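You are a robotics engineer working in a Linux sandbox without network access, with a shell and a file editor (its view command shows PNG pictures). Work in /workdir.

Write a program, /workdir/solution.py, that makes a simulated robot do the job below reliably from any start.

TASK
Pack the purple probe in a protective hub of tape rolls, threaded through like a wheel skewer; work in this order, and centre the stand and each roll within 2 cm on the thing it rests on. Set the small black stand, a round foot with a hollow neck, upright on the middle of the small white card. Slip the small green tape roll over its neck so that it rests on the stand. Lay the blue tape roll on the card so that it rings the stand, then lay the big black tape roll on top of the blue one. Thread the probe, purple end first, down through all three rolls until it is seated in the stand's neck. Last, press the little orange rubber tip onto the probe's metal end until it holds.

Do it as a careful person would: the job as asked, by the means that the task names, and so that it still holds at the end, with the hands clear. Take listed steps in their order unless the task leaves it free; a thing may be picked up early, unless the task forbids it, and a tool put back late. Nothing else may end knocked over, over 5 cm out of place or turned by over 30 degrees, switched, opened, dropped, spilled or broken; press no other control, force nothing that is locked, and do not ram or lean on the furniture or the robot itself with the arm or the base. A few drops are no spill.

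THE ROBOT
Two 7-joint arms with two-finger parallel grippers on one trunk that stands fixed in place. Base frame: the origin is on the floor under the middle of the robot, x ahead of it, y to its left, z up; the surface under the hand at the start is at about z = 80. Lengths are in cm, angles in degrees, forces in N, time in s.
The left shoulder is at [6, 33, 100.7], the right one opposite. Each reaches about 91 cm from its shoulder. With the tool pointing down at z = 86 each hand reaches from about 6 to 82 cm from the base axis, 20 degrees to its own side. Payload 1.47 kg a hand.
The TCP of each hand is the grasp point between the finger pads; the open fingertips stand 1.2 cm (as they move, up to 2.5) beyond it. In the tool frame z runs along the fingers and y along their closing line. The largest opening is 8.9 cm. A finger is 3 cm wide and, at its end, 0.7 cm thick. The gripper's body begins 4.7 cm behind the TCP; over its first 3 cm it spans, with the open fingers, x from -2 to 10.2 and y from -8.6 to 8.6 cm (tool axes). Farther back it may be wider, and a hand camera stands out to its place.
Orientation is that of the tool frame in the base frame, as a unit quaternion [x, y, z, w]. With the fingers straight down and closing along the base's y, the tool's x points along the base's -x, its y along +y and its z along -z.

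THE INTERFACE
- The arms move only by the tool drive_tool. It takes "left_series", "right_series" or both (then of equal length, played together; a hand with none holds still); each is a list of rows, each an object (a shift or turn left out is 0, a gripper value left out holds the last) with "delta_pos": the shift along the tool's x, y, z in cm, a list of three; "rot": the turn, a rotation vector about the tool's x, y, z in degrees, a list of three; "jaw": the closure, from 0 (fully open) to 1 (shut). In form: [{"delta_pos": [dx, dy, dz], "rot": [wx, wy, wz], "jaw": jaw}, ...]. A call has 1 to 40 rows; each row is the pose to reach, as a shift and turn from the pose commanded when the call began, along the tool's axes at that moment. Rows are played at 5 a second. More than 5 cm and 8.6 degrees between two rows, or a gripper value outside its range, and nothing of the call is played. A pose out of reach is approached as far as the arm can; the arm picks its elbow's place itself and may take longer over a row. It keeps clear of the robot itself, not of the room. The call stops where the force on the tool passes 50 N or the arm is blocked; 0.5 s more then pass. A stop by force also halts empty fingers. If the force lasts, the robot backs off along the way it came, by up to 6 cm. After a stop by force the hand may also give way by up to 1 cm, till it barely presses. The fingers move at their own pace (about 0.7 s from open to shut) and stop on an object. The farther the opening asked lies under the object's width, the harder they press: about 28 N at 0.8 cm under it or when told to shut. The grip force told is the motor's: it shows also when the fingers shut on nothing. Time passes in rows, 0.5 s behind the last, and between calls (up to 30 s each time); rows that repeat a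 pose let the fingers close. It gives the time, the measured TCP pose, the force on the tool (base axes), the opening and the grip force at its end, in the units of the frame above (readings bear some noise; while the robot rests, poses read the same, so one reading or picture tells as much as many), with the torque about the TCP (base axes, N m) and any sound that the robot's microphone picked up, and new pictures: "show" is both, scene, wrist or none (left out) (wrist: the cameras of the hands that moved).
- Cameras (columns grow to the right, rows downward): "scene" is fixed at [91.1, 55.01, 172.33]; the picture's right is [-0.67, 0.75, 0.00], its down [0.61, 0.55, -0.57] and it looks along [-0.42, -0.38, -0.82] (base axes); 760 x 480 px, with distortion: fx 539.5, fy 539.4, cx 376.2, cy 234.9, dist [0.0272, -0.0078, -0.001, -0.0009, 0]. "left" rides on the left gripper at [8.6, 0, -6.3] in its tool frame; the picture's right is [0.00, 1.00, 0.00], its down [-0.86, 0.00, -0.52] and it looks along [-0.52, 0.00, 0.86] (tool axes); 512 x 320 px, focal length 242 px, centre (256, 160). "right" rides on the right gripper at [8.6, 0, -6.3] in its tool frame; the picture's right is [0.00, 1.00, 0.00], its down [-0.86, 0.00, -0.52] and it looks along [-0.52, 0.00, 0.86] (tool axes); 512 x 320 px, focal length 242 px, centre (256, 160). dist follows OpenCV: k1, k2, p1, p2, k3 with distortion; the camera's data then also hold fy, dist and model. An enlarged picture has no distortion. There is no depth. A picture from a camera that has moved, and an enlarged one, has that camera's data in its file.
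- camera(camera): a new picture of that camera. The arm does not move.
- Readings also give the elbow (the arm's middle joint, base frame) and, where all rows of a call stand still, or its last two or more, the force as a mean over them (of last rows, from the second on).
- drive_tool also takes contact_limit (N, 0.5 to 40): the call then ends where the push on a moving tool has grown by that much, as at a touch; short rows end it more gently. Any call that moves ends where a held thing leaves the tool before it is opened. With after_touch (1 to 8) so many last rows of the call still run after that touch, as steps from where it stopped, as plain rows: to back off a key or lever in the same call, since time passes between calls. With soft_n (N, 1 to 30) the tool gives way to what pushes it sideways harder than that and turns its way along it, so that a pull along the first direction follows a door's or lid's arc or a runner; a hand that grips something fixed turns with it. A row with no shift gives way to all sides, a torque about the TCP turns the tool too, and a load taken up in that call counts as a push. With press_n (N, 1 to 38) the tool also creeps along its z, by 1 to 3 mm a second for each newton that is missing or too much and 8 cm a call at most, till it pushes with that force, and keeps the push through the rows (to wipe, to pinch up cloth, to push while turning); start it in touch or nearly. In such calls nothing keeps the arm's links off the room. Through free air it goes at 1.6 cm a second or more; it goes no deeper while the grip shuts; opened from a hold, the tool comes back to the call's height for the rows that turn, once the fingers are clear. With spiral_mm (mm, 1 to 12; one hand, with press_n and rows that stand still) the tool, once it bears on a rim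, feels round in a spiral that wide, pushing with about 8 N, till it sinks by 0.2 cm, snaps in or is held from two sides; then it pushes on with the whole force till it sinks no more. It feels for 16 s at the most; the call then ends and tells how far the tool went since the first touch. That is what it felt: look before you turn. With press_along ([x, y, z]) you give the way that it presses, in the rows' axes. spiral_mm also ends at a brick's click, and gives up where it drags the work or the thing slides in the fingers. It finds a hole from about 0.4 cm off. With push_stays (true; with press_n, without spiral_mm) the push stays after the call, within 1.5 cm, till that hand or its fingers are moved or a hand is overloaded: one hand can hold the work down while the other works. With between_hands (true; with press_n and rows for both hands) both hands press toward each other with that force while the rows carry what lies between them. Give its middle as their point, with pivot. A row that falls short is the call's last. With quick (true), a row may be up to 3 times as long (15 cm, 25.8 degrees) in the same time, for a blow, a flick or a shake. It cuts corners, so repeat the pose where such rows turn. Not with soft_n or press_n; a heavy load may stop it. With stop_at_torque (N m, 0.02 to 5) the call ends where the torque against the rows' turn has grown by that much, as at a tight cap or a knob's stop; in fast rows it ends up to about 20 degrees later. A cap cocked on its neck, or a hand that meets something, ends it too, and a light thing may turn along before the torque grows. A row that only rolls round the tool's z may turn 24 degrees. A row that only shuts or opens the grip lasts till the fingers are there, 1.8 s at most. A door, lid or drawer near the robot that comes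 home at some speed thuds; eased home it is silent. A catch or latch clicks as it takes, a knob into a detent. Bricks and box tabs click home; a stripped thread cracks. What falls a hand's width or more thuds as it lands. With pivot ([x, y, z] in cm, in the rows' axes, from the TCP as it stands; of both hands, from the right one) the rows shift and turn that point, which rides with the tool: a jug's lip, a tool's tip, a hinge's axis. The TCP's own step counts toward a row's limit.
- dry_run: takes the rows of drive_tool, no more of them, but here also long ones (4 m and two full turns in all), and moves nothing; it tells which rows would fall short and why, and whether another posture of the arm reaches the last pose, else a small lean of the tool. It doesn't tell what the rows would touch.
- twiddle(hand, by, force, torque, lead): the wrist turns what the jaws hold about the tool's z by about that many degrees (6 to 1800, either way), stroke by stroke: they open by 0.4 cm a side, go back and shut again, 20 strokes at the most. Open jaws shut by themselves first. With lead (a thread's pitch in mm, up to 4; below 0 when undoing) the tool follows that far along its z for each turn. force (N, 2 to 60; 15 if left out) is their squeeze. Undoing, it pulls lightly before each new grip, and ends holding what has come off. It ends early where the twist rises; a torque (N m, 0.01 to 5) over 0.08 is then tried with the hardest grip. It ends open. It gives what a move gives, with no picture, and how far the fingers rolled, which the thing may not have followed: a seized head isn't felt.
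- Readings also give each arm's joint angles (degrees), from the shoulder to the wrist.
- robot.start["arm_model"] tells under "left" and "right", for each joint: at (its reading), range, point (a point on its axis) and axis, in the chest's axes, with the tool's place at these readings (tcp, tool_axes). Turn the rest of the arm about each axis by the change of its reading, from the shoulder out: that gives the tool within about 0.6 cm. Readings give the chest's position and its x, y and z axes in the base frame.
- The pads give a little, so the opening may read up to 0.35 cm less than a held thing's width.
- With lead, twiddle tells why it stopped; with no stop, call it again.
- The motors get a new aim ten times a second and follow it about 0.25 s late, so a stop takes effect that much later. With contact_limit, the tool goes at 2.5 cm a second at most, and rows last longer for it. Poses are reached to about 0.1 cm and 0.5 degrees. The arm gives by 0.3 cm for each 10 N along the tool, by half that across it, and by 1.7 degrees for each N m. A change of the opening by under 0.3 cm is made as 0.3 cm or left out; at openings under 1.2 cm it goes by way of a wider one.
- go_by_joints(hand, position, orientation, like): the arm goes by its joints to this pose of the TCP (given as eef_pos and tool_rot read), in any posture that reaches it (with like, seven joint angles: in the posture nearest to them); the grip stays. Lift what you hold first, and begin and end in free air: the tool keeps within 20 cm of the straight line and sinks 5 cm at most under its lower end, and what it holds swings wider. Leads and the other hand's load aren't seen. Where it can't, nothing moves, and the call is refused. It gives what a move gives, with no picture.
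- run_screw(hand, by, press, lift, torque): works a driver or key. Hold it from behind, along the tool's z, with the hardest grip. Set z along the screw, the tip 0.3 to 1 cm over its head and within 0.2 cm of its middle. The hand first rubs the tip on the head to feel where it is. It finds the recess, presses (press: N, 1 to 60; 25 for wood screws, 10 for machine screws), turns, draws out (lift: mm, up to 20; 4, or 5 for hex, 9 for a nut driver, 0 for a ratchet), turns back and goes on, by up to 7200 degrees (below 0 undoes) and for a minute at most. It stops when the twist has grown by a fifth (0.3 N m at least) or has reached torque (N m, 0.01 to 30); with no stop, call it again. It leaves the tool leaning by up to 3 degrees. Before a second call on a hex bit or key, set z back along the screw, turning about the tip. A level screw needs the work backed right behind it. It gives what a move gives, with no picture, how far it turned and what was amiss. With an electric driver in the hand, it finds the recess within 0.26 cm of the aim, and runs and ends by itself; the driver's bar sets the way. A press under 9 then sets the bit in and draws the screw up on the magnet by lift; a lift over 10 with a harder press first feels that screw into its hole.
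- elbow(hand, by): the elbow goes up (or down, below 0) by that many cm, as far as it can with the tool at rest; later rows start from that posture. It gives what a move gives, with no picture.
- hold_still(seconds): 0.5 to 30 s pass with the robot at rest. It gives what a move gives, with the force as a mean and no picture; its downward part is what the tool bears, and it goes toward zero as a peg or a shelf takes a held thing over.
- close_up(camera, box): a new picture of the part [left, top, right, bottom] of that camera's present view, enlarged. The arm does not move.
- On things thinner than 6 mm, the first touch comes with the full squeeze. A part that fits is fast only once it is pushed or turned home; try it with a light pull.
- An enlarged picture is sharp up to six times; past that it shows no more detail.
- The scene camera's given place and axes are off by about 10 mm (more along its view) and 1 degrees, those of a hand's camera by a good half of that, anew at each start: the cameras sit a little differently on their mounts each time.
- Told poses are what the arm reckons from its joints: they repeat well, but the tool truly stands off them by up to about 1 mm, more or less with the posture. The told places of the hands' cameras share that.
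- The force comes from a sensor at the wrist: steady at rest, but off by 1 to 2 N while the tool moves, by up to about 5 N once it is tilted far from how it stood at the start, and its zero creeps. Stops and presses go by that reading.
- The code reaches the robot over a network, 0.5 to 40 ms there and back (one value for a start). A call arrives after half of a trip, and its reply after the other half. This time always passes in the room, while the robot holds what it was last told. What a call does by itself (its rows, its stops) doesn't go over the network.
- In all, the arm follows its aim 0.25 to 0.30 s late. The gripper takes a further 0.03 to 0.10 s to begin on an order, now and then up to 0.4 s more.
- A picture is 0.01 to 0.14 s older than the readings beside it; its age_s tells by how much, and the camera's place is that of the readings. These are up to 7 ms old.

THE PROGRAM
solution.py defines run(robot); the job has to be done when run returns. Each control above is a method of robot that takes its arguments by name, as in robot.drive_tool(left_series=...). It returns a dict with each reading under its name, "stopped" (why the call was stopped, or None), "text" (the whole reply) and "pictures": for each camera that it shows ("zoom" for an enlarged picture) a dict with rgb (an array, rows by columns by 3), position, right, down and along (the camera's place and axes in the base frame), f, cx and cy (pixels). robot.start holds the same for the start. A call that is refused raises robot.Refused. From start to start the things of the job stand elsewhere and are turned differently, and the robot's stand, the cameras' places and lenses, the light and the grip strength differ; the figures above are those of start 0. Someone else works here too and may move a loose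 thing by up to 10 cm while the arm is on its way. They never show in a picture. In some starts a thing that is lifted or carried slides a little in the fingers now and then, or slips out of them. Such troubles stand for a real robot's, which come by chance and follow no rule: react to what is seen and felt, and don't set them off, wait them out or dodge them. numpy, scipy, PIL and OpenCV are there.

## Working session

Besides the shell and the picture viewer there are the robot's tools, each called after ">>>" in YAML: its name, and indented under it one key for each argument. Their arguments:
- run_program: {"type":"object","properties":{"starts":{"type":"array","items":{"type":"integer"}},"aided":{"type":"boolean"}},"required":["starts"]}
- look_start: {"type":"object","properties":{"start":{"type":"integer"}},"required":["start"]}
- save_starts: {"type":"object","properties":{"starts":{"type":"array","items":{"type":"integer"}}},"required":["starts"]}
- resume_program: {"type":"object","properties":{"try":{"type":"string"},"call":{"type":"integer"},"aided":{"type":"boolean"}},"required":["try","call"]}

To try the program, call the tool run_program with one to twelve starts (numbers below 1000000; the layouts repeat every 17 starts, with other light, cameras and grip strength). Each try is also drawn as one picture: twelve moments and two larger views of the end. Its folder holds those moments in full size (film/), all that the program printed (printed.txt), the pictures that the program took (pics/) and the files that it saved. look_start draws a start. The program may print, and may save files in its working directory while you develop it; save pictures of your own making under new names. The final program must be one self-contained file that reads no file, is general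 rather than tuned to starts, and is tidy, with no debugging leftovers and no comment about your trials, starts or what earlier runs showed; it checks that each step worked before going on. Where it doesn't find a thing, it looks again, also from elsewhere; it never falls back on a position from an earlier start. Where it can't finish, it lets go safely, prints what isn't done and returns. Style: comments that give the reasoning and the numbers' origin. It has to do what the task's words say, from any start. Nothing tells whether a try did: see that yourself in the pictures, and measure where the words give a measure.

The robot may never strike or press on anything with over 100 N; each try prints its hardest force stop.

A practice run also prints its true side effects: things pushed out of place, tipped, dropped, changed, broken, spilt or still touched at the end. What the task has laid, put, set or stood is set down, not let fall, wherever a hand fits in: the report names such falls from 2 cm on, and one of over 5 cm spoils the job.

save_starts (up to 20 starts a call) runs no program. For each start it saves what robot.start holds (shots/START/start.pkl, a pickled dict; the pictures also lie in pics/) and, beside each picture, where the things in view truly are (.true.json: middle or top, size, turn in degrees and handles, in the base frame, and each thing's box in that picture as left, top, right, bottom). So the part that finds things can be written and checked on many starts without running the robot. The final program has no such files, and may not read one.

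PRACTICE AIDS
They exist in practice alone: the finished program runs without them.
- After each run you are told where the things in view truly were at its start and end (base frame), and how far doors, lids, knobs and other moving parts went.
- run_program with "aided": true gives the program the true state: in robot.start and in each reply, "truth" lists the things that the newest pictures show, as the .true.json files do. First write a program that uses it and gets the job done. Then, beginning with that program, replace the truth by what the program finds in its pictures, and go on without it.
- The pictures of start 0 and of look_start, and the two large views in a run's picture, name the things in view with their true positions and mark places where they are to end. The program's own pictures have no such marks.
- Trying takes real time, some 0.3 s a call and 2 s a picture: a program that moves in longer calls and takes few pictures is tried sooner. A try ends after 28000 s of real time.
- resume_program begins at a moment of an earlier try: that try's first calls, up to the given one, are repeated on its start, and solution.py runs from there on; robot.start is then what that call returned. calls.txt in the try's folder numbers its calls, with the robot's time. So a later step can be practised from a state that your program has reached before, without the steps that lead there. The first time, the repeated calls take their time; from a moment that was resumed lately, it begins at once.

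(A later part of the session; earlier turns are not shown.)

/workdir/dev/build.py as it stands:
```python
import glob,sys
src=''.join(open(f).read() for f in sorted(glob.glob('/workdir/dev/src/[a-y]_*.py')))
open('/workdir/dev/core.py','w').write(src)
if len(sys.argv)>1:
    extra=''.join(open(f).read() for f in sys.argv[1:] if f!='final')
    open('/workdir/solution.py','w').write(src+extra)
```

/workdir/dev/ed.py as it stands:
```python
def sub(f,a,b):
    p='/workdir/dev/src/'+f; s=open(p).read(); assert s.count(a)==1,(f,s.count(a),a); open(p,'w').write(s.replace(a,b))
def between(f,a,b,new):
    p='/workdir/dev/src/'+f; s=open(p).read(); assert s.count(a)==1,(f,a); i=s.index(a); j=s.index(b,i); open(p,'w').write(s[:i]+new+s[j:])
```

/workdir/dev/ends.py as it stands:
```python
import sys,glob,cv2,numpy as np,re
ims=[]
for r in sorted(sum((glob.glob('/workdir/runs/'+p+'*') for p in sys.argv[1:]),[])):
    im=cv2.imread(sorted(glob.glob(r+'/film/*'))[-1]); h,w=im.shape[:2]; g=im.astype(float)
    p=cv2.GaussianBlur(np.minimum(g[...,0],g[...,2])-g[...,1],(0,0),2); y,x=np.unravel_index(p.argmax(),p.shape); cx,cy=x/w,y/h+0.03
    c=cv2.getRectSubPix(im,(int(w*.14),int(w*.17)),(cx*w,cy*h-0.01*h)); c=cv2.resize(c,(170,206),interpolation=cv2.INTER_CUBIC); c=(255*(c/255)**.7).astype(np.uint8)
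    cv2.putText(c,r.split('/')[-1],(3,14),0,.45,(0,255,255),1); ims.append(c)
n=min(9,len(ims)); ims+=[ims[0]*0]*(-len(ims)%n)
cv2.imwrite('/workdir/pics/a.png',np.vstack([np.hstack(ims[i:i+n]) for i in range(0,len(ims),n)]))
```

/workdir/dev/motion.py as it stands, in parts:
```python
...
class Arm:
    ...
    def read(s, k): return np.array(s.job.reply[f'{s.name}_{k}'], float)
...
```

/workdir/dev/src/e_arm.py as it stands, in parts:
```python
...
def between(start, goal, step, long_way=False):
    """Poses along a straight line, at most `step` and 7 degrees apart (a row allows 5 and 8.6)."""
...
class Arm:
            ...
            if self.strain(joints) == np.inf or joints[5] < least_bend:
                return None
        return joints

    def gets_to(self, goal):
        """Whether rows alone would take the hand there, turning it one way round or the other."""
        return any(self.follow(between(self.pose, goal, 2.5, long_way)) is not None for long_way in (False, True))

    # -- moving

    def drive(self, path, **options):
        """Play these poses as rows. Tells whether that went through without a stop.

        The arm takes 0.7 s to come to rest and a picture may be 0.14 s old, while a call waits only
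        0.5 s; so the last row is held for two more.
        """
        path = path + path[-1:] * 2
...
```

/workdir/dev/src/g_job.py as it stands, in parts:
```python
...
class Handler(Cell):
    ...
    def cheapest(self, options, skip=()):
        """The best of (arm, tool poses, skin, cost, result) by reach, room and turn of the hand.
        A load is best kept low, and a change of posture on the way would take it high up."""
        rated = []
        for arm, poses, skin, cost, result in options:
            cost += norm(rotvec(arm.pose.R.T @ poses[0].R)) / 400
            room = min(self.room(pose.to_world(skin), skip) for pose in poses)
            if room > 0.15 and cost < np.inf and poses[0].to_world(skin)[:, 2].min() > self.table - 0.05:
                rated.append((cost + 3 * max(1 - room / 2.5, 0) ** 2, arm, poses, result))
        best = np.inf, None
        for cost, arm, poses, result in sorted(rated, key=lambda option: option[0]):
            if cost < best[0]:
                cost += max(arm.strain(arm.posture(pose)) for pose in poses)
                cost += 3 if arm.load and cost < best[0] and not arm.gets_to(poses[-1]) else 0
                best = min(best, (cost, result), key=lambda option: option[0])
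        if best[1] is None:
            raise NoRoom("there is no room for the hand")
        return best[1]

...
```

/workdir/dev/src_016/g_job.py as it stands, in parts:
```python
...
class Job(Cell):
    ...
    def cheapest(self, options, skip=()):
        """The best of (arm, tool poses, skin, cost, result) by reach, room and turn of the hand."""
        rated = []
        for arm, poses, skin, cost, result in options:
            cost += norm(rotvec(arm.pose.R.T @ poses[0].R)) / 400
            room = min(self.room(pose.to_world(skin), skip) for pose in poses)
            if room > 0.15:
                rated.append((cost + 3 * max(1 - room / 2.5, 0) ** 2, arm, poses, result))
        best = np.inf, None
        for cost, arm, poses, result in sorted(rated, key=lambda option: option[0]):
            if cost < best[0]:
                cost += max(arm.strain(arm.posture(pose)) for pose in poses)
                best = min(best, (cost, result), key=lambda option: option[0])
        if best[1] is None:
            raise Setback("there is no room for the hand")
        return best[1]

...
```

```bash
cd /workdir/dev; echo WITH; python3 t_210.py 168 | cut -c1-160; python3 - <<'EOF'
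from ed import *
between('e_arm.py','''    def gets_to(self, goal):''','''    # -- moving''','')
sub('g_job.py','''                cost += 3 if arm.load and cost < best[0] and not arm.gets_to(poses[-1]) else 0
''','')
sub('g_job.py','''        """The best of (arm, tool poses, skin, cost, result) by reach, room and turn of the hand.
        A load is best kept low, and a change of posture on the way would take it high up."""''','''        """The best of (arm, tool poses, skin, cost, result) by reach, room and turn of the hand."""''')
EOF
python3 build.py; echo WITHOUT; python3 t_210.py 168 | cut -c1-160
```

```text
WITH
left probe [ 35.4 -14.9  84.1] -> [42.9  9.4 86.6] 30 top 97.1 0.1s
seat the probe in the neck: not yet
left probe [46.1 11.2 84. ] -> [ 44.6  -5.5 102.1] 45 top 102.1 0.0s
left probe [ 44.6  -5.5 102.1] -> [44.6 -5.5 96.1] 45 top 100.1 0.0s
seat the probe in the neck: done
right rubber tip [57.8 -6.9 83.8] -> [42.8 -7.2 98.7] -120 top 98.7 0.2s
press the rubber tip onto the probe: done
[]
WITHOUT
left probe [ 35.4 -14.9  84.1] -> [42.9  9.4 86.6] 30 top 97.1 0.1s
seat the probe in the neck: not yet
left probe [46.1 11.2 84. ] -> [ 44.6  -5.5 102.1] 45 top 102.1 0.0s
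left probe [ 44.6  -5.5 102.1] -> [44.6 -5.5 96.1] 45 top 100.1 0.0s
seat the probe in the neck: done
right rubber tip [57.8 -6.9 83.8] -> [42.8 -7.2 98.7] -120 top 98.7 0.2s
press the rubber tip onto the probe: done
[]
```

```bash
cd /workdir/dev; python3 build.py hook.py
```

```text
(no output)
```

>>> run_program:
  starts: [210,227,221,231,219,225]

```text
start 210: the program ran to its end; ended at 448 s after 216 calls; force stops 0; side effects: none; picture: runs/059_start210/film.png
truly, at the start (base frame, cm): probe stand middle [66.1, 2.2, 82.7], turned 19.0 degrees; test log card middle [44.3, -7.4, 80.0], turned -172.0 degrees; insulating tape middle [48.5, 12.3, 80.9], turned 50.0 degrees; masking tape middle [50.6, 27.4, 81.2], turned 67.0 degrees; duct tape middle [38.9, -46.9, 82.4], turned 93.0 degrees; touch probe middle [40.6, -15.0, 80.8], turned -90.0 degrees; probe stand well top [66.1, 2.2, 80.8], turned 19.0 degrees; rubber tip middle [58.0, -7.0, 81.1], turned -90.0 degrees; meter switch middle [66.3, -21.7, 85.7], turned to 60.0 degrees (shut 0.0, open 60.0); log button middle [63.7, -28.5, 85.2], slid to -0.0 (shut 0.0, open 0.4); tare button middle [67.5, -26.3, 85.2], slid to -0.0 (shut 0.0, open 0.4); clear button middle [67.5, -30.7, 85.2], slid to -0.0 (shut 0.0, open 0.4); unit dial middle [66.3, -35.3, 85.7], turned to -40.0 degrees (shut -40.0, open 40.0); plus jog button middle [64.2, 32.3, 85.6], slid to -0.0 (shut 0.0, open 0.4); 20 g test weight middle [64.0, -46.3, 81.9], turned -90.0 degrees; stop knob middle [69.3, 29.9, 87.9], slid to 0.0 (shut 0.0, open 0.8)
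truly, at the end (base frame, cm): probe stand middle [44.3, -7.4, 82.8], turned 23.0 degrees; test log card middle [44.3, -7.4, 80.0], turned -172.0 degrees; insulating tape middle [44.6, -7.3, 82.3], turned 44.0 degrees; masking tape middle [44.1, -7.7, 81.3], turned 61.0 degrees; duct tape middle [44.4, -7.2, 85.0], turned 101.0 degrees; touch probe middle [44.1, -7.3, 87.3], turned -27.0 degrees; probe stand well top [44.3, -7.4, 80.9], turned 23.0 degrees; 100 g test weight middle [64.0, -52.5, 82.6], turned -90.0 degrees; 50 g test weight middle [64.0, -49.1, 82.2], turned -90.0 degrees; 20 g test weight middle [64.0, -46.3, 81.9], turned -90.0 degrees; 200 g test weight middle [64.0, -56.5, 83.1], turned -90.0 degrees; weight block middle [64.0, -51.9, 80.8], turned -90.0 degrees; plus jog button middle [64.2, 32.3, 85.6], slid to -0.0 (shut 0.0, open 0.4); unit dial middle [66.3, -35.3, 85.7], turned to -40.0 degrees (shut -40.0, open 40.0)
truly, parts that move: meter switch turns from 0 (shut) to 60 (open) degrees: 60 at the start, 60 to 60 on the way, 60 at the end; log button slides from 0 (shut) to 4 (open) mm: -0 at the start, -0 to -0 on the way, -0 at the end; tare button slides from 0 (shut) to 4 (open) mm: -0 at the start, -0 to -0 on the way, -0 at the end; clear button slides from 0 (shut) to 4 (open) mm: -0 at the start, -0 to -0 on the way, -0 at the end; unit dial turns from -40 (shut) to 40 (open) degrees: -40 at the start, -40 to -40 on the way, -40 at the end; plus jog button slides from 0 (shut) to 4 (open) mm: -0 at the start, -0 to -0 on the way, -0 at the end; stop knob slides from 0 (shut) to 8 (open) mm: 0 at the start, 0 to 0 on the way, 0 at the end; go button slides from 0 (shut) to 4 (open) mm: -0 at the start, -0 to -0 on the way, -0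 at the end
set the stand on the card: done
slip the green roll over its neck: done
lay the blue roll round the stand: not yet
lay the blue roll round the stand: done
lay the black roll on the blue one: done
seat the probe in the neck: done
press the rubber tip onto the probe: done
All steps are done.

start 227: the program ran to its end; ended at 425 s after 202 calls; force stops 0; side effects: none; picture: runs/059_start227/film.png
truly, at the start (base frame, cm): probe stand middle [66.1, 2.2, 82.7], turned 19.0 degrees; test log card middle [44.3, -7.4, 80.0], turned -172.0 degrees; insulating tape middle [48.5, 12.3, 80.9], turned 50.0 degrees; masking tape middle [50.6, 27.4, 81.2], turned 67.0 degrees; duct tape middle [38.9, -46.9, 82.4], turned 93.0 degrees; touch probe middle [40.6, -15.0, 80.8], turned -90.0 degrees; probe stand well top [66.1, 2.2, 80.8], turned 19.0 degrees; plus jog button middle [64.2, 32.3, 85.6], slid to -0.0 (shut 0.0, open 0.4); stop knob middle [69.3, 29.9, 87.9], slid to 0.0 (shut 0.0, open 0.8); minus jog button middle [64.2, 36.3, 85.6], slid to -0.0 (shut 0.0, open 0.4); rubber tip middle [58.0, -7.0, 81.1], turned -90.0 degrees; sweep button middle [64.2, 40.7, 85.6], slid to -0.0 (shut 0.0, open 0.4); meter switch middle [66.3, -21.7, 85.7], turned to 60.0 degrees (shut 0.0, open 60.0); log button middle [63.7, -28.5, 85.2], slid to -0.0 (shut 0.0, open 0.4); angle dial middle [73.1, 35.7, 86.1], turned to 120.0 degrees (shut -120.0, open 120.0); turntable middle [80.4, 5.0, 90.9], turned to 90.0 degrees (shut 0.0, open 90.0)
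truly, at the end (base frame, cm): probe stand middle [44.3, -7.4, 82.8], turned 13.0 degrees; test log card middle [44.3, -7.4, 80.0], turned -172.0 degrees; insulating tape middle [44.5, -7.1, 82.3], turned 52.0 degrees; masking tape middle [44.4, -7.7, 81.3], turned 75.0 degrees; duct tape middle [44.5, -7.2, 85.0], turned 101.0 degrees; touch probe middle [44.3, -7.6, 87.3], turned -30.0 degrees; probe stand well top [44.3, -7.4, 80.9], turned 13.0 degrees; go button middle [64.2, 48.7, 85.6], slid to -0.0 (shut 0.0, open 0.4); home button middle [64.2, 44.7, 85.6], slid to -0.0 (shut 0.0, open 0.4); sweep button middle [64.2, 40.7, 85.6], slid to -0.0 (shut 0.0, open 0.4); minus jog button middle [64.2, 36.3, 85.6], slid to -0.0 (shut 0.0, open 0.4); 50 g test weight middle [64.0, -49.1, 82.2], turned -90.0 degrees; 20 g test weight middle [64.0, -46.3, 81.9], turned -90.0 degrees; weight block middle [64.0, -51.9, 80.8], turned -90.0 degrees; plus jog button middle [64.2, 32.3, 85.6], slid to -0.0 (shut 0.0, open 0.4); unit dial middle [66.3, -35.3, 85.7], turned to -40.0 degrees (shut -40.0, open 40.0)
truly, parts that move: plus jog button slides from 0 (shut) to 4 (open) mm: -0 at the start, -0 to -0 on the way, -0 at the end; stop knob slides from 0 (shut) to 8 (open) mm: 0 at the start, 0 to 0 on the way, 0 at the end; minus jog button slides from 0 (shut) to 4 (open) mm: -0 at the start, -0 to -0 on the way, -0 at the end; sweep button slides from 0 (shut) to 4 (open) mm: -0 at the start, -0 to -0 on the way, -0 at the end; meter switch turns from 0 (shut) to 60 (open) degrees: 60 at the start, 60 to 60 on the way, 60 at the end; log button slides from 0 (shut) to 4 (open) mm: -0 at the start, -0 to -0 on the way, -0 at the end; angle dial turns from -120 (shut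) to 120 (open) degrees: 120 at the start, 120 to 120 on the way, 120 at the end; turntable turns from 0 (shut) to 90 (open) degrees: 90 at the start, 90 to 90 on the way, 90 at the end
set the stand on the card: done
slip the green roll over its neck: done
lay the blue roll round the stand: not yet
lay the blue roll round the stand: done
lay the black roll on the blue one: done
seat the probe in the neck: done
press the rubber tip onto the probe: done
All steps are done.

start 221: the program ran to its end; ended at 383 s after 180 calls; force stops 0; side effects: none; picture: runs/059_start221/film.png
truly, at the start (base frame, cm): probe stand middle [69.8, 9.5, 82.7], turned -131.0 degrees; test log card middle [55.7, 7.7, 80.0], turned 77.0 degrees; insulating tape middle [49.7, 24.5, 80.9], turned 8.0 degrees; masking tape middle [60.2, 51.9, 81.2], turned -163.0 degrees; duct tape middle [45.9, -38.3, 82.4], turned 58.0 degrees; touch probe middle [45.6, -10.0, 80.8], turned -90.0 degrees; probe stand well top [69.8, 9.5, 80.8], turned -131.0 degrees; plus jog button middle [69.2, 37.3, 85.6], slid to -0.0 (shut 0.0, open 0.4); rubber tip middle [63.0, -2.0, 81.1], turned -90.0 degrees; minus jog button middle [69.2, 41.3, 85.6], slid to -0.0 (shut 0.0, open 0.4); stop knob middle [74.3, 34.9, 87.9], slid to 0.0 (shut 0.0, open 0.8); sweep button middle [69.2, 45.7, 85.6], slid to -0.0 (shut 0.0, open 0.4); log button middle [68.7, -23.5, 85.2], slid to -0.0 (shut 0.0, open 0.4); meter switch middle [71.3, -16.7, 85.7], turned to 60.0 degrees (shut 0.0, open 60.0); home button middle [69.2, 49.7, 85.6], slid to -0.0 (shut 0.0, open 0.4)
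truly, at the end (base frame, cm): probe stand middle [56.0, 7.7, 82.8], turned -125.0 degrees; test log card middle [55.7, 7.7, 80.0], turned 77.0 degrees; insulating tape middle [56.2, 7.5, 82.3], turned 7.0 degrees; masking tape middle [55.6, 7.7, 81.3], turned -154.0 degrees; duct tape middle [55.8, 7.8, 85.0], turned 60.0 degrees; touch probe middle [55.9, 7.7, 87.3], turned -31.0 degrees
truly, parts that move: plus jog button slides from 0 (shut) to 4 (open) mm: -0 at the start, -0 to -0 on the way, -0 at the end; minus jog button slides from 0 (shut) to 4 (open) mm: -0 at the start, -0 to -0 on the way, -0 at the end; stop knob slides from 0 (shut) to 8 (open) mm: 0 at the start, 0 to 0 on the way, 0 at the end; sweep button slides from 0 (shut) to 4 (open) mm: -0 at the start, -0 to -0 on the way, -0 at the end; log button slides from 0 (shut) to 4 (open) mm: -0 at the start, -0 to -0 on the way, -0 at the end; meter switch turns from 0 (shut) to 60 (open) degrees: 60 at the start, 60 to 60 on the way, 60 at the end; home button slides from 0 (shut) to 4 (open) mm: -0 at the start, -0 to -0 on the way, -0 at the end; turntable turns from 0 (shut) to 90 (open) degrees: 90 at the start, 90 to 90 on the way, 90 at the end
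set the stand on the card: done
slip the green roll over its neck: done
lay the blue roll round the stand: done
lay the black roll on the blue one: done
seat the probe in the neck: done
press the rubber tip onto the probe: done
All steps are done.

start 231: the program ran to its end; ended at 349 s after 178 calls; force stops 0; side effects: none; picture: runs/059_start231/film.png
truly, at the start (base frame, cm): probe stand middle [69.1, -4.1, 82.7], turned -85.0 degrees; test log card middle [50.0, 6.7, 80.0], turned 163.0 degrees; insulating tape middle [61.0, 24.1, 80.9], turned 175.0 degrees; masking tape middle [60.4, 39.8, 81.2], turned -41.0 degrees; duct tape middle [45.3, -28.6, 82.4], turned 91.0 degrees; touch probe middle [45.6, -10.0, 80.8], turned -90.0 degrees; probe stand well top [69.1, -4.1, 80.8], turned -85.0 degrees; rubber tip middle [63.0, -2.0, 81.1], turned -90.0 degrees; log button middle [68.7, -23.5, 85.2], slid to -0.0 (shut 0.0, open 0.4); meter switch middle [71.3, -16.7, 85.7], turned to 60.0 degrees (shut 0.0, open 60.0)
truly, at the end (base frame, cm): probe stand middle [50.1, 6.7, 82.8], turned -92.0 degrees; test log card middle [50.0, 6.7, 80.0], turned 163.0 degrees; insulating tape middle [50.2, 6.6, 82.3], turned 173.0 degrees; masking tape middle [49.9, 6.9, 81.3], turned -45.0 degrees; duct tape middle [49.8, 6.9, 85.0], turned 101.0 degrees; touch probe middle [50.0, 6.6, 87.3], turned -151.0 degrees
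truly, parts that move: log button slides from 0 (shut) to 4 (open) mm: -0 at the start, -0 to -0 on the way, -0 at the end; meter switch turns from 0 (shut) to 60 (open) degrees: 60 at the start, 60 to 60 on the way, 60 at the end; stop knob slides from 0 (shut) to 8 (open) mm: 0 at the start, 0 to 0 on the way, 0 at the end; plus jog button slides from 0 (shut) to 4 (open) mm: -0 at the start, -0 to -0 on the way, -0 at the end; minus jog button slides from 0 (shut) to 4 (open) mm: -0 at the start, -0 to -0 on the way, -0 at the end; sweep button slides from 0 (shut) to 4 (open) mm: -0 at the start, -0 to -0 on the way, -0 at the end; turntable turns from 0 (shut) to 90 (open) degrees: 90 at the start, 90 to 90 on the way, 90 at the end; force plate slides from 0 (shut) to 0 (open) mm: -0 at the start, -0 to -0 on the way, -0 at the end
set the stand on the card: done
slip the green roll over its neck: done
lay the blue roll round the stand: done
lay the black roll on the blue one: done
seat the probe in the neck: done
press the rubber tip onto the probe: done
All steps are done.

start 219: the program ran to its end; ended at 430 s after 203 calls; force stops 0; side effects: none; picture: runs/059_start219/film.png
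truly, at the start (base frame, cm): probe stand middle [76.4, 7.5, 82.7], turned 11.0 degrees; test log card middle [50.7, 18.1, 80.0], turned 47.0 degrees; insulating tape middle [48.9, 3.0, 80.9], turned 66.0 degrees; masking tape middle [58.4, 36.5, 81.2], turned -29.0 degrees; duct tape middle [59.9, -44.7, 82.4], turned -157.0 degrees; touch probe middle [50.6, -15.0, 80.8], turned -90.0 degrees; probe stand well top [76.4, 7.5, 80.8], turned 11.0 degrees; plus jog button middle [74.2, 32.3, 85.6], slid to -0.0 (shut 0.0, open 0.4); rubber tip middle [68.0, -7.0, 81.1], turned -90.0 degrees; minus jog button middle [74.2, 36.3, 85.6], slid to -0.0 (shut 0.0, open 0.4); stop knob middle [79.3, 29.9, 87.9], slid to 0.0 (shut 0.0, open 0.8); sweep button middle [74.2, 40.7, 85.6], slid to -0.0 (shut 0.0, open 0.4); home button middle [74.2, 44.7, 85.6], slid to -0.0 (shut 0.0, open 0.4)
truly, at the end (base frame, cm): probe stand middle [50.9, 18.1, 82.8], turned 28.0 degrees; test log card middle [50.7, 18.1, 80.0], turned 47.0 degrees; insulating tape middle [51.0, 18.2, 82.3], turned 69.0 degrees; masking tape middle [50.6, 17.8, 81.3], turned -33.0 degrees; duct tape middle [50.9, 17.6, 85.0], turned -150.0 degrees; touch probe middle [50.8, 18.2, 87.3], turned 33.0 degrees; probe stand well top [50.9, 18.1, 80.9], turned 28.0 degrees; rubber tip middle [50.8, 18.2, 93.8], turned -20.0 degrees
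truly, parts that move: plus jog button slides from 0 (shut) to 4 (open) mm: -0 at the start, -0 to -0 on the way, -0 at the end; minus jog button slides from 0 (shut) to 4 (open) mm: -0 at the start, -0 to -0 on the way, -0 at the end; stop knob slides from 0 (shut) to 8 (open) mm: 0 at the start, 0 to 0 on the way, 0 at the end; sweep button slides from 0 (shut) to 4 (open) mm: -0 at the start, -0 to -0 on the way, -0 at the end; home button slides from 0 (shut) to 4 (open) mm: -0 at the start, -0 to -0 on the way, -0 at the end; angle dial turns from -120 (shut) to 120 (open) degrees: 120 at the start, 120 to 120 on the way, 120 at the end; speed dial turns from -40 (shut) to 40 (open) degrees: 40 at the start, 40 to 40 on the way, 40 at the end; go button slides from 0 (shut) to 4 (open) mm: -0 at the start, -0 to -0 on the way, -0 at the end
set the stand on the card: done
slip the green roll over its neck: done
lay the blue roll round the stand: done
lay the black roll on the blue one: done
the probe slipped out of the fingers; trying again
seat the probe in the neck: done
press the rubber tip onto the probe: done
All steps are done.

start 225: the program ran to its end; ended at 398 s after 199 calls; force stops 0; side effects: none; picture: runs/059_start225/film.png
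truly, at the start (base frame, cm): probe stand middle [63.0, 12.7, 82.7], turned -66.0 degrees; test log card middle [46.6, 4.4, 80.0], turned 107.0 degrees; insulating tape middle [55.6, 28.4, 80.9], turned -40.0 degrees; masking tape middle [49.6, 43.9, 81.2], turned -132.0 degrees; duct tape middle [48.5, -19.3, 82.4], turned -82.0 degrees; touch probe middle [40.6, -10.0, 80.8], turned -90.0 degrees; probe stand well top [63.0, 12.7, 80.8], turned -66.0 degrees; rubber tip middle [58.0, -2.0, 81.1], turned -90.0 degrees; meter switch middle [66.3, -16.7, 85.7], turned to 60.0 degrees (shut 0.0, open 60.0); plus jog button middle [64.2, 37.3, 85.6], slid to -0.0 (shut 0.0, open 0.4); minus jog button middle [64.2, 41.3, 85.6], slid to -0.0 (shut 0.0, open 0.4); log button middle [63.7, -23.5, 85.2], slid to -0.0 (shut 0.0, open 0.4); sweep button middle [64.2, 45.7, 85.6], slid to -0.0 (shut 0.0, open 0.4); tare button middle [67.5, -21.3, 85.2], slid to -0.0 (shut 0.0, open 0.4); stop knob middle [69.3, 34.9, 87.9], slid to 0.0 (shut 0.0, open 0.8); clear button middle [67.5, -25.7, 85.2], slid to -0.0 (shut 0.0, open 0.4)
truly, at the end (base frame, cm): probe stand middle [46.6, 4.5, 82.8], turned -72.0 degrees; test log card middle [46.6, 4.4, 80.0], turned 107.0 degrees; insulating tape middle [46.8, 4.4, 82.3], turned -47.0 degrees; masking tape middle [46.4, 4.4, 81.3], turned -133.0 degrees; duct tape middle [46.8, 4.7, 85.0], turned -81.0 degrees; touch probe middle [46.7, 4.5, 87.3], turned -45.0 degrees; home button middle [64.2, 49.7, 85.6], slid to -0.0 (shut 0.0, open 0.4); sweep button middle [64.2, 45.7, 85.6], slid to -0.0 (shut 0.0, open 0.4); go button middle [64.2, 53.7, 85.6], slid to -0.0 (shut 0.0, open 0.4); minus jog button middle [64.2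, 41.3, 85.6], slid to -0.0 (shut 0.0, open 0.4); plus jog button middle [64.2, 37.3, 85.6], slid to -0.0 (shut 0.0, open 0.4); 200 g test weight middle [64.0, -51.5, 83.1], turned -90.0 degrees; 100 g test weight middle [64.0, -47.5, 82.6], turned -90.0 degrees; 50 g test weight middle [64.0, -44.1, 82.2], turned -90.0 degrees; 20 g test weight middle [64.0, -41.3, 81.9], turned -90.0 degrees; 500 g test weight middle [63.5, -60.0, 83.1], turned -90.0 degrees
truly, parts that move: meter switch turns from 0 (shut) to 60 (open) degrees: 60 at the start, 60 to 60 on the way, 60 at the end; plus jog button slides from 0 (shut) to 4 (open) mm: -0 at the start, -0 to -0 on the way, -0 at the end; minus jog button slides from 0 (shut) to 4 (open) mm: -0 at the start, -0 to -0 on the way, -0 at the end; log button slides from 0 (shut) to 4 (open) mm: -0 at the start, -0 to -0 on the way, -0 at the end; sweep button slides from 0 (shut) to 4 (open) mm: -0 at the start, -0 to -0 on the way, -0 at the end; tare button slides from 0 (shut) to 4 (open) mm: -0 at the start, -0 to -0 on the way, -0 at the end; stop knob slides from 0 (shut) to 8 (open) mm: 0 at the start, 0 to 0 on the way, 0 at the end; clear button slides from 0 (shut) to 4 (open) mm: -0 at the start, -0 to -0 on the way, -0 at the end
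set the stand on the card: done
slip the green roll over its neck: done
lay the blue roll round the stand: done
lay the black roll on the blue one: done
seat the probe in the neck: done
press the rubber tip onto the probe: done
All steps are done.
```

```bash
cd /workdir; python3 dev/ends.py 059; for s in 210 227 221 231 219 225; do echo $s; dev/lg2.sh 059_start$s "" 400 | grep -n -E "^c[0-9]+ (mv . 0 )" | wc -l; done; cat dev/lg2.sh
```

```text
210
11
227
11
221
11
231
8
219
14
225
13
#!/bin/bash
awk "/$2/{f=1} f" /workdir/runs/$1/log.txt | sed 's/  */ /g; s/\[ /[/g; s/ \]/]/g; s/; the commanded.*//; s/stopped in row//; s/(.* hand)://; s/ J \[[^]]*\]//; s/^ *[0-9.]* c/c/; s/ fit v/ v/; s/ moved \[[^]]*\]//' | awk '$0!=p; {p=$0}' | cut -c1-150 | head -${3:-60}
```

View /workdir/pics/a.png

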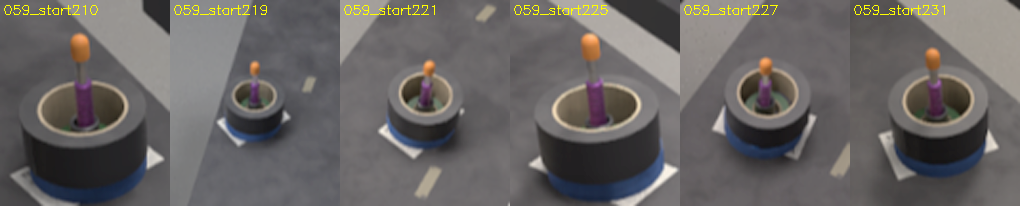

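View /workdir/runs/059_start227/film.png

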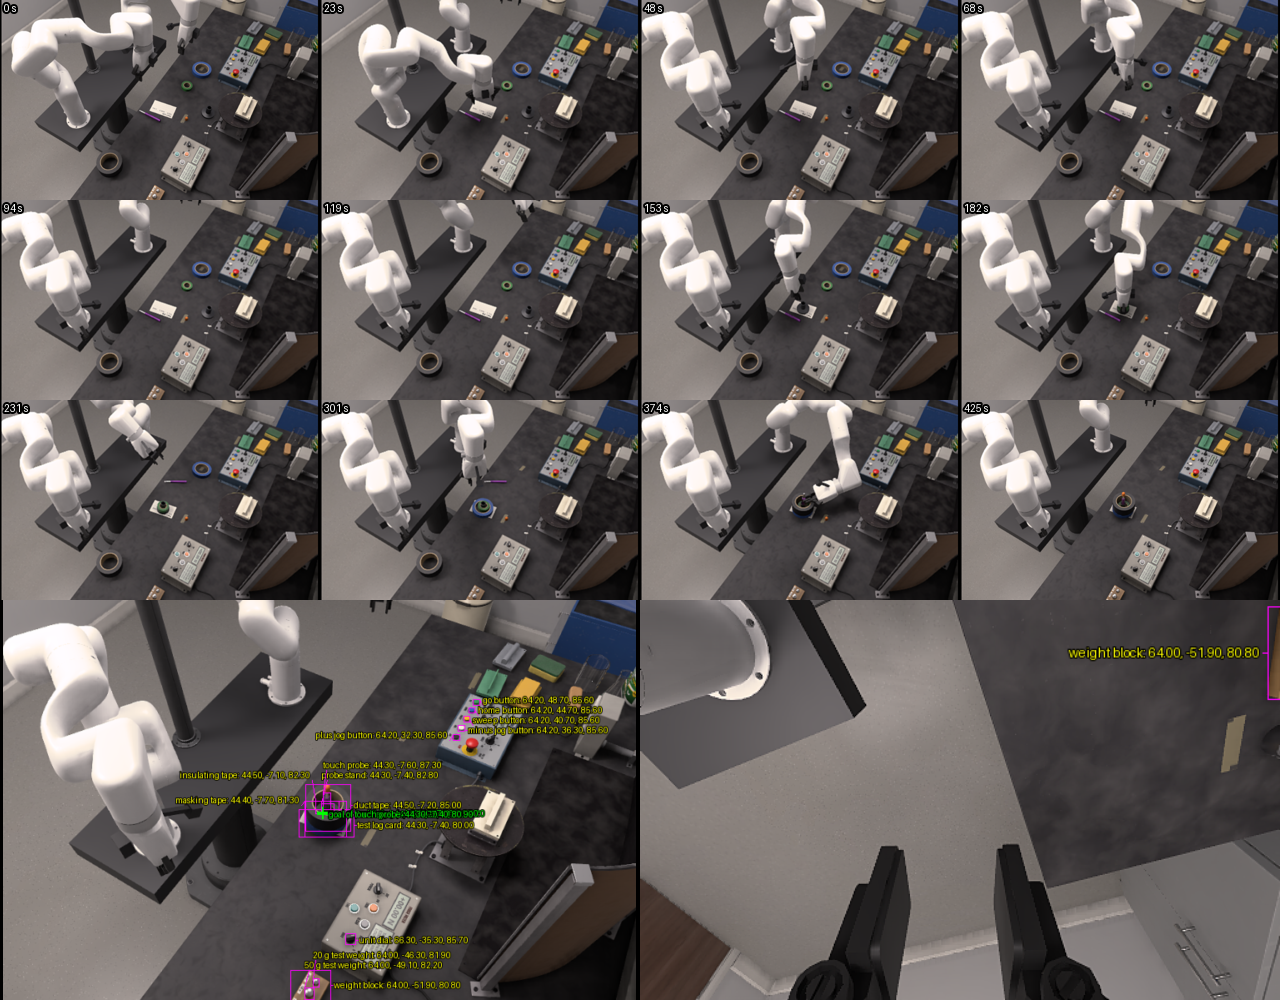

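```bash
cd /workdir; cat dev/src/c_vision.py dev/src/d_spot.py; cat dev/build.py
```

```text
# ---------------------------------------------------------------------------- seeing


def white_balance(rgb):
    """Gains that make the picture's commonest hue, the grey of bench and floor, neutral."""
    pixels = rgb.reshape(-1, 3).astype(np.float32)
    pixels = pixels[(pixels.min(1) > 25) & (pixels.max(1) < 200)]
    return 1 / np.median(pixels / pixels.mean(1, keepdims=True), axis=0)


class Camera:
    """A pinhole camera, whose frame has the picture's right, down and along as axes.

    `blockers` are the solids that may hide things from it, each with its pose.
    """

    def __init__(self, pose, picture, blockers=()):
        self.pose, self.blockers = pose, blockers
        self.focal = picture["f"]
        self.centre = np.array([picture["cx"], picture["cy"]]) - 0.5
        self.size = np.array(picture["rgb"].shape[1::-1])

    def project(self, points):
        local = self.pose.to_local(points)
        return self.centre + self.focal * local[..., :2] / np.maximum(local[..., 2:], 0.5)

    def scale(self, points):
        """Pixels per cm at these points."""
        return self.focal / np.maximum(self.pose.to_local(points)[..., 2], 0.5)

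    def rays(self, pixels):
        flat = (pixels - self.centre) / self.focal
        return np.concatenate([flat, np.ones_like(flat[..., :1])], -1) @ self.pose.R.T

    def on_level(self, pixels, z):
        rays = self.rays(pixels)
        return self.pose.p + rays * (z - self.pose.p[2]) / np.minimum(rays[..., 2:], -1e-3)

    def shows(self, points, thing, pose, alone=False):
        """Which of these points of a thing at that pose lie in the picture with nothing in front;
        `alone` leaves all other things out."""
        pixels = self.project(points)
        steps = np.geomspace(0.1, 0.8 * norm(self.pose.p - points[0]), 60)[:, None]
        sight = points[:, None] + unit(self.pose.p - points)[:, None] * steps
        shown = np.all((pixels > 3) & (pixels < self.size - 4), axis=-1)
        shown &= thing.solid.distance(pose.to_local(sight)).min(1) > -0.06
        for solid, place in self.blockers:
            if solid is not thing.solid and not alone:
                shown &= solid.distance(place.to_local(sight)).min(1) > 0.03
        return shown


def told_pose(picture):
    axes = np.column_stack([picture[name] for name in ("right", "down", "along")])
    return Pose(picture["position"], Rotation.from_matrix(axes).as_matrix())


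class View(Camera):
    """A picture with its camera; `mount` is where the camera truly is, seen from its told pose."""

    def __init__(self, picture, gains, mount=Pose(), blockers=()):
        self.told = told_pose(picture)
        super().__init__(self.told @ mount, picture, blockers)
        self.rgb = picture["rgb"].astype(np.float32) * gains
        self.shades = {}

    def shade(self, name):
        """That shade over the whole picture, and the grain of its slope."""
        if name not in self.shades:
            image = cv2.GaussianBlur(SHADES[name](*cv2.split(self.rgb)), (0, 0), 0.8)
            self.shades[name] = image, 0.15 + 1.5 * np.median(np.abs(np.diff(image)))
        return self.shades[name]


def sample(image, pixels):
    return cv2.remap(image, pixels.astype(np.float32), None, cv2.INTER_LINEAR,
                     borderMode=cv2.BORDER_REPLICATE)


def trace(view, points, count=72):
    """Places spread evenly round the hull of the points as seen, and its outward normals."""
    hull = points[cv2.convexHull(view.project(points).astype(np.float32), returnPoints=False)[:, 0]]
    hull = np.vstack([hull, hull[:1]])
    steps = np.diff(view.project(hull), axis=0)
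    arc = np.r_[0, np.cumsum(norm(steps))]
    at = (np.arange(count) + 0.5) * arc[-1] / count
    side = np.clip(np.searchsorted(arc, at) - 1, 0, max(len(steps) - 1, 0))
    places = np.column_stack([np.interp(at, arc, coordinate) for coordinate in hull.T])
    return places, unit(steps[side])[:, ::-1] * [1, -1]


def find_edges(thing, pose, view, reach):
    """Look up to `reach` to both sides of the thing's outlines for the steepest edge.

    Gives, for each place that is in view: the place, the normal of the plane through the camera
    and the edge, the pixels per cm there, how far the edge stands out of the grain (0 to 1), and
    the outline's weight.
    """
    found = []
    for outline in thing.outlines:
        places, normals = trace(view, pose.to_world(outline.points))
        shown = view.shows(places, thing, pose) & (pose.to_local(places)[:, 2] > outline.root)
        if not shown.any():
            continue
        places, normals = places[shown], normals[shown]
        image, grain = view.shade(outline.shade or "light")
        pixels, scale, tangents = view.project(places), view.scale(places), normals[:, ::-1] * [1, -1]
        step = np.maximum(reach * scale / 14, 0.25)
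        offsets = np.arange(-15, 16) * step[:, None]
        lines = pixels[:, None] + offsets[..., None] * normals[:, None]
        profile = np.mean([sample(image, lines + k * tangents[:, None]) for k in (-1.5, 0, 1.5)], axis=0)
        fall = (profile[:, :-2] - profile[:, 2:]) / np.minimum(2 * step, 2)[:, None]
        fall = np.maximum(fall, 0) if outline.shade else np.abs(fall)
        peak = np.argmax(fall * np.hanning(41)[6:-6], axis=1)[:, None]
        near = np.abs(np.arange(29) - peak) * step[:, None] <= np.maximum(step, 1.5)[:, None]
        height = np.take_along_axis(fall, peak, 1)
        crest = np.maximum(fall - 0.5 * height, 0) * near + 1e-9
        edge = pixels + normals * ((crest * offsets[:, 1:-1]).sum(1) / crest.sum(1))[:, None]
        planes = unit(np.cross(view.rays(edge), view.rays(edge + tangents)))
        clear = np.clip(height[:, 0] / grain / 2 - 0.75, 0, 1)
        found.append((places, planes, scale, clear, np.full(len(places), outline.weight)))
    return [np.concatenate(part) for part in zip(*found)] or [np.zeros((0, 3))] * 2 + [np.zeros(0)] * 3


def wrong_tape(roll, pose, views):
    """Whether another roll lies there; the two big ones have like cores, so edges don't part them.
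    Blue less red is 0.2 to 0.4 of their sum on blue tape, and under 0.06 on the others."""
    places = pose.to_world(turned([(roll.height, roll.radius - 0.6), (roll.height / 2, roll.radius)], 24))
    r, _, b = np.vstack([sample(view.rgb, view.project(places)[None])[0, view.shows(places, roll, pose)]
                         for view in views]).T
    return len(r) > 0 and (np.mean(b - r > 0.12 * (b + r + 10)) > 0.3) != (roll.hue == "blue")


def fit(thing, seed, views, slack, reach=0.6, axes=np.eye(3)):
    """Move the thing from the seed pose till its outlines lie on the edges in the views.

    `slack` tells how far the seed may be off: three shifts and three turns about `axes`. Gives the
    pose, and the share of the outline in view that has an edge on it.
    """
    basis = np.kron(np.eye(2), axes) * np.r_[slack[:3], np.radians(slack[3:])]
    pivot, change, pose = thing.middle(seed), np.zeros(6), seed
    for width in np.geomspace(reach, 0.1, 6):
        edges = [find_edges(thing, pose, view, width) for view in views]
        places, planes, scale, clear, weight = (np.concatenate(part) for part in zip(*edges))
        if len(places) < 15 * len(views):
            return seed, 0.0
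        eyes = np.concatenate([np.tile(view.pose.p, (len(e[0]), 1)) for view, e in zip(views, edges)])
        misses = np.sum(planes * (places - eyes), axis=1)
        slopes = np.c_[planes, np.cross(places - thing.middle(pose), planes)] @ basis
        misses -= slopes @ change
        tolerance = np.maximum(0.3 * width, 0.8 / scale)
        # Neighbouring places err together, so each counts as if it were 0.4 mm and a pixel off.
        trust = weight * clear / (0.04 ** 2 + 1 / scale ** 2)
        for _ in range(4):
            weights = trust / (1 + ((misses + slopes @ change) / tolerance) ** 2) ** 2
            change = -np.linalg.solve(slopes.T * weights @ slopes + np.eye(6), slopes.T * weights @ misses)
        motion = basis @ change
        turn = rot(np.degrees(motion[3:]))
        pose = Pose(pivot + motion[:3] + turn @ (seed.p - pivot), turn @ seed.R)
    on_edge = np.abs(misses + slopes @ change) < np.maximum(0.06, 1 / scale)
    if norm(change) > 4 or (isinstance(thing, Roll) and wrong_tape(thing, pose, views)):
        return seed, 0.0
    return pose, float(np.average(clear * on_edge, weights=weight))


def agreement(thing, pose, views):
    """The mean share over views from several places; the arm's errors shift each by some 0.1 cm."""
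    return np.mean([fit(thing, pose, [view], [0.1, 0.1, 0.1, 0.3, 0.3, 0.3], 0.3)[1] for view in views])


def level_grid(low, high, z, cell):
    xs, ys = np.meshgrid(np.arange(low[0], high[0], cell), np.arange(low[1], high[1], cell))
    return np.dstack([xs, ys, np.full_like(xs, z)])


def from_above(view, shade, grid):
    """A shade redrawn on a level grid, with grain 0 and no slope where the picture doesn't reach."""
    pixels = view.project(grid)
    inside = np.all((pixels > 0) & (pixels < view.size - 1), axis=-1)
    if not inside.any():
        return np.zeros(inside.shape, np.float32), inside
    spacing = norm(grid[0, 1] - grid[0, 0]) * np.median(view.scale(grid[inside]))
    return sample(cv2.GaussianBlur(view.shade(shade)[0], (0, 0), 0.35 * spacing), pixels), inside


def downhill(image, floor):
    """Where the image falls off to, as x and y of a vector that is near 1 long if it is steep."""
    slopes = -np.array(np.gradient(image))[::-1]
    return slopes / (np.hypot(*slopes) + floor)


def ring_seeds(thing, view, low, high, z):
    """Upright poses on level z where the picture slopes the way of the thing's rings, best first."""
    cell, score = 0.2, 0
    grid = level_grid(low - thing.radius, high + thing.radius, z + thing.height, cell)
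    for radius, shade, weight in thing.rings:
        image, inside = from_above(view, shade, grid)
        down_x, down_y = downhill(image, 1.5) * inside
        reach = int(radius / cell) + 2
        dy, dx = np.mgrid[-reach:reach + 1, -reach:reach + 1]
        band = np.maximum(1 - np.abs(np.hypot(dx, dy) - radius / cell), 0)
        band /= band.sum() * np.maximum(np.hypot(dx, dy), 1)
        score += weight * (cv2.filter2D(down_x, -1, band * dx) + cv2.filter2D(down_y, -1, band * dy))
    peaks = (score == cv2.dilate(score, np.ones((11, 11)))) & (score > 0.25)
    seeds = [Pose(top - thing.height * UP) for top in grid[peaks][np.argsort(-score[peaks])[:60]]]
    return [seed for seed in seeds if view.shows(seed.to_world(thing.outlines[0].points), thing, seed).mean() > 0.4]


def outline_seeds(thing, view, place):
    """Poses of any tilt within 10 cm of the place that suit the picture's slopes, best first.

    Each attitude is drawn once and slid over the picture, which amounts to a turn about the camera.
    """
    span, found = int(10 * view.scale(place)), []
    slopes = {shade: np.pad(downhill(cv2.GaussianBlur(view.shade(shade or "light")[0], (0, 0), 1.5), 0.5),
                            ((0, 0), (span, span), (span, span)))
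              for shade in (outline.shade for outline in thing.outlines)}
    for axis, rise in product(fan((0, 1), (20, 6), (40, 12), (60, 16), (80, 18), (112, 18)), (-1, 1.5, 4)):
        pose, falls = thing.about(place + rise * UP, axis), []
        for outline in thing.outlines:
            places, normals = trace(view, pose.to_world(outline.points), 24)
            shown = view.shows(places, thing, pose, alone=True) & (pose.to_local(places)[:, 2] > outline.root)
            for (u, v), normal in zip(view.project(places[shown]).round().astype(int), normals[shown]):
                down_x, down_y = slopes[outline.shade][:, v:v + 2 * span:2, u:u + 2 * span:2]
                fall = float(normal[0]) * down_x + float(normal[1]) * down_y
                falls.append(fall if outline.shade else np.abs(fall) - 0.3)
        if falls:
            score = np.sum(falls, axis=0) / np.sqrt(len(falls))
            slide = 2 * np.array(np.unravel_index(score.argmax(), score.shape))[::-1] - span
            pixel = view.project(thing.middle(pose))
            turn = swing(view.rays(pixel), view.rays(pixel + slide))
            found.append((score.max(), Pose(view.pose.p, turn) @ (pose + -view.pose.p)))
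    return [pose for _, pose in sorted(found, key=lambda item: -item[0])]


def patches(view, hue, z, least, most):
    """Patches of that hue with an area between the bounds, as points on level z, largest first."""
    mask = HUES[hue](*cv2.split(cv2.GaussianBlur(view.rgb, (0, 0), 0.8))).astype(np.uint8)
    count, labels = cv2.connectedComponents(cv2.morphologyEx(mask, cv2.MORPH_CLOSE, np.ones((3, 3))))
    found = []
    for label in np.flatnonzero(np.bincount(labels.ravel(), minlength=count)[1:] > 12) + 1:
        points = view.on_level(np.argwhere(labels == label)[:, ::-1], z)
        area = np.sum(view.scale(points) ** -2.0)
        if least < area < most:
            found.append((area, points))
    return [points for _, points in sorted(found, key=lambda item: -item[0])]


def coloured(thing, view, z):
    """Patches of the thing's hue, from a tenth of its size as seen from the side to five times that."""
    side = 2 * thing.radius * thing.height
    return patches(view, thing.hue, z + thing.radius, 0.1 * side, 5 * side)


def probe_seeds(probe, view, z):
    """The probe lying along each purple patch, either way round, with its barrel on the patch."""
    seeds = []
    for points in coloured(probe, view, z):
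        middle = points.mean(0)
        line = np.linalg.svd(points - middle, full_matrices=False)[2][0]
        for axis in (line, -line):
            ends = np.percentile((points - middle) @ axis, [0.5, 99.5])
            seeds.append(probe.about(middle + (ends.mean() + (probe.height - BARREL) / 2) * axis, axis))
    return seeds


def fan(*cones):
    """Directions spread round cones about the upright, each given as (tilt, count)."""
    return [rot([0, 0, 360 * k / count]) @ rot([0, tilt, 0]) @ UP for tilt, count in cones for k in range(count)]


def meeting_point(views, bundles, guess):
    """Where the views' bundles of rays meet; the guess decides what they leave open."""
    across = [np.eye(3) - np.outer(ray, ray) for ray in (unit(rays.mean(0)) for rays in bundles)]
    return np.linalg.solve(sum(across) + 0.002 * np.eye(3),
                           sum(a @ view.pose.p for a, view in zip(across, views)) + 0.002 * guess)


def common_line(bundles):
    """The direction of a rod: each bundle of rays spans a plane that holds it."""
    planes = [np.linalg.svd(rays, full_matrices=False)[2][2] for rays in bundles]
    return np.linalg.svd(np.array(planes))[2][2]


def card_seeds(view, low, high, z):
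    """White rectangles of the card's size. The higher cuts part it from the floor behind it."""
    cell = 0.2
    grid = level_grid(low - 8, high + 8, z, cell)
    image, inside = from_above(view, "white", grid)
    seeds = []
    for cut in np.linspace(*np.percentile(image[inside], [20, 99.8]), 7)[2:-1] if inside.any() else []:
        white = (inside & (image > cut)).astype(np.uint8)
        for contour in cv2.findContours(white, cv2.RETR_EXTERNAL, cv2.CHAIN_APPROX_NONE)[0]:
            middle, (length, width), turn = cv2.minAreaRect(contour)
            if length < width:
                length, width, turn = width, length, turn + 90
            if abs(length * cell - 12.7) < 1.2 and abs(width * cell - 7.6) < 1.2:
                seeds.append(Pose(grid[0, 0] + cell * np.r_[middle, 0], rot([0, 0, turn])))
    return seeds


import glob,sys
src=''.join(open(f).read() for f in sorted(glob.glob('/workdir/dev/src/[a-y]_*.py')))
open('/workdir/dev/core.py','w').write(src)
if len(sys.argv)>1:
    extra=''.join(open(f).read() for f in sys.argv[1:] if f!='final')
    open('/workdir/solution.py','w').write(src+extra)
```

```bash
cd /workdir; python3 dev/build.py final; wc -l solution.py; awk 'length>120{print FILENAME": "FNR}' solution.py; grep -n -i -E "open\(|pickle|truth|hook|debug|trial|start [0-9]|run [0-9]|TODO" solution.py; python3 -m pyflakes solution.py 2>&1 | head; python3 -c "import solution"; md5sum solution.py; cp solution.py dev/final_b.py
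```

```text
1718 solution.py
python3.13: No module named pyflakes
f911e625fe407a48c435e2ad4911bc52  solution.py
```

```bash
cd /workdir; python3 - <<'EOF'
import ast,re,builtins
s=open('solution.py').read(); t=ast.parse(s)
defs=[n.name for n in ast.walk(t) if isinstance(n,(ast.FunctionDef,ast.ClassDef))]
tops=[x.id for n in t.body if isinstance(n,ast.Assign) for g in n.targets for x in ast.walk(g) if isinstance(x,ast.Name)]
attrs={n.attr for n in ast.walk(t) if isinstance(n,ast.Attribute) and isinstance(n.ctx,ast.Store)}
loads={n.id for n in ast.walk(t) if isinstance(n,ast.Name) and isinstance(n.ctx,ast.Load)}|{n.attr for n in ast.walk(t) if isinstance(n,ast.Attribute) and isinstance(n.ctx,ast.Load)}
print('unused',[d for d in defs+tops+list(attrs) if d not in loads and not d.startswith('__')])
bound={n.id for n in ast.walk(t) if isinstance(n,ast.Name) and isinstance(n.ctx,ast.Store)}|set(defs)|{a.arg for n in ast.walk(t) if isinstance(n,ast.arguments) for a in n.args+n.kwonlyargs+[x for x in (n.vararg,n.kwarg) if x]}|{(a.asname or a.name) for n in ast.walk(t) if isinstance(n,(ast.Import,ast.ImportFrom)) for a in n.names}|{n.name for n in ast.walk(t) if isinstance(n,ast.ExceptHandler)}
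print('undefined',{n.id for n in ast.walk(t) if isinstance(n,ast.Name) and isinstance(n.ctx,ast.Load)}-bound-set(dir(builtins)))
EOF
```

```text
unused ['run', '_']
undefined set()
```

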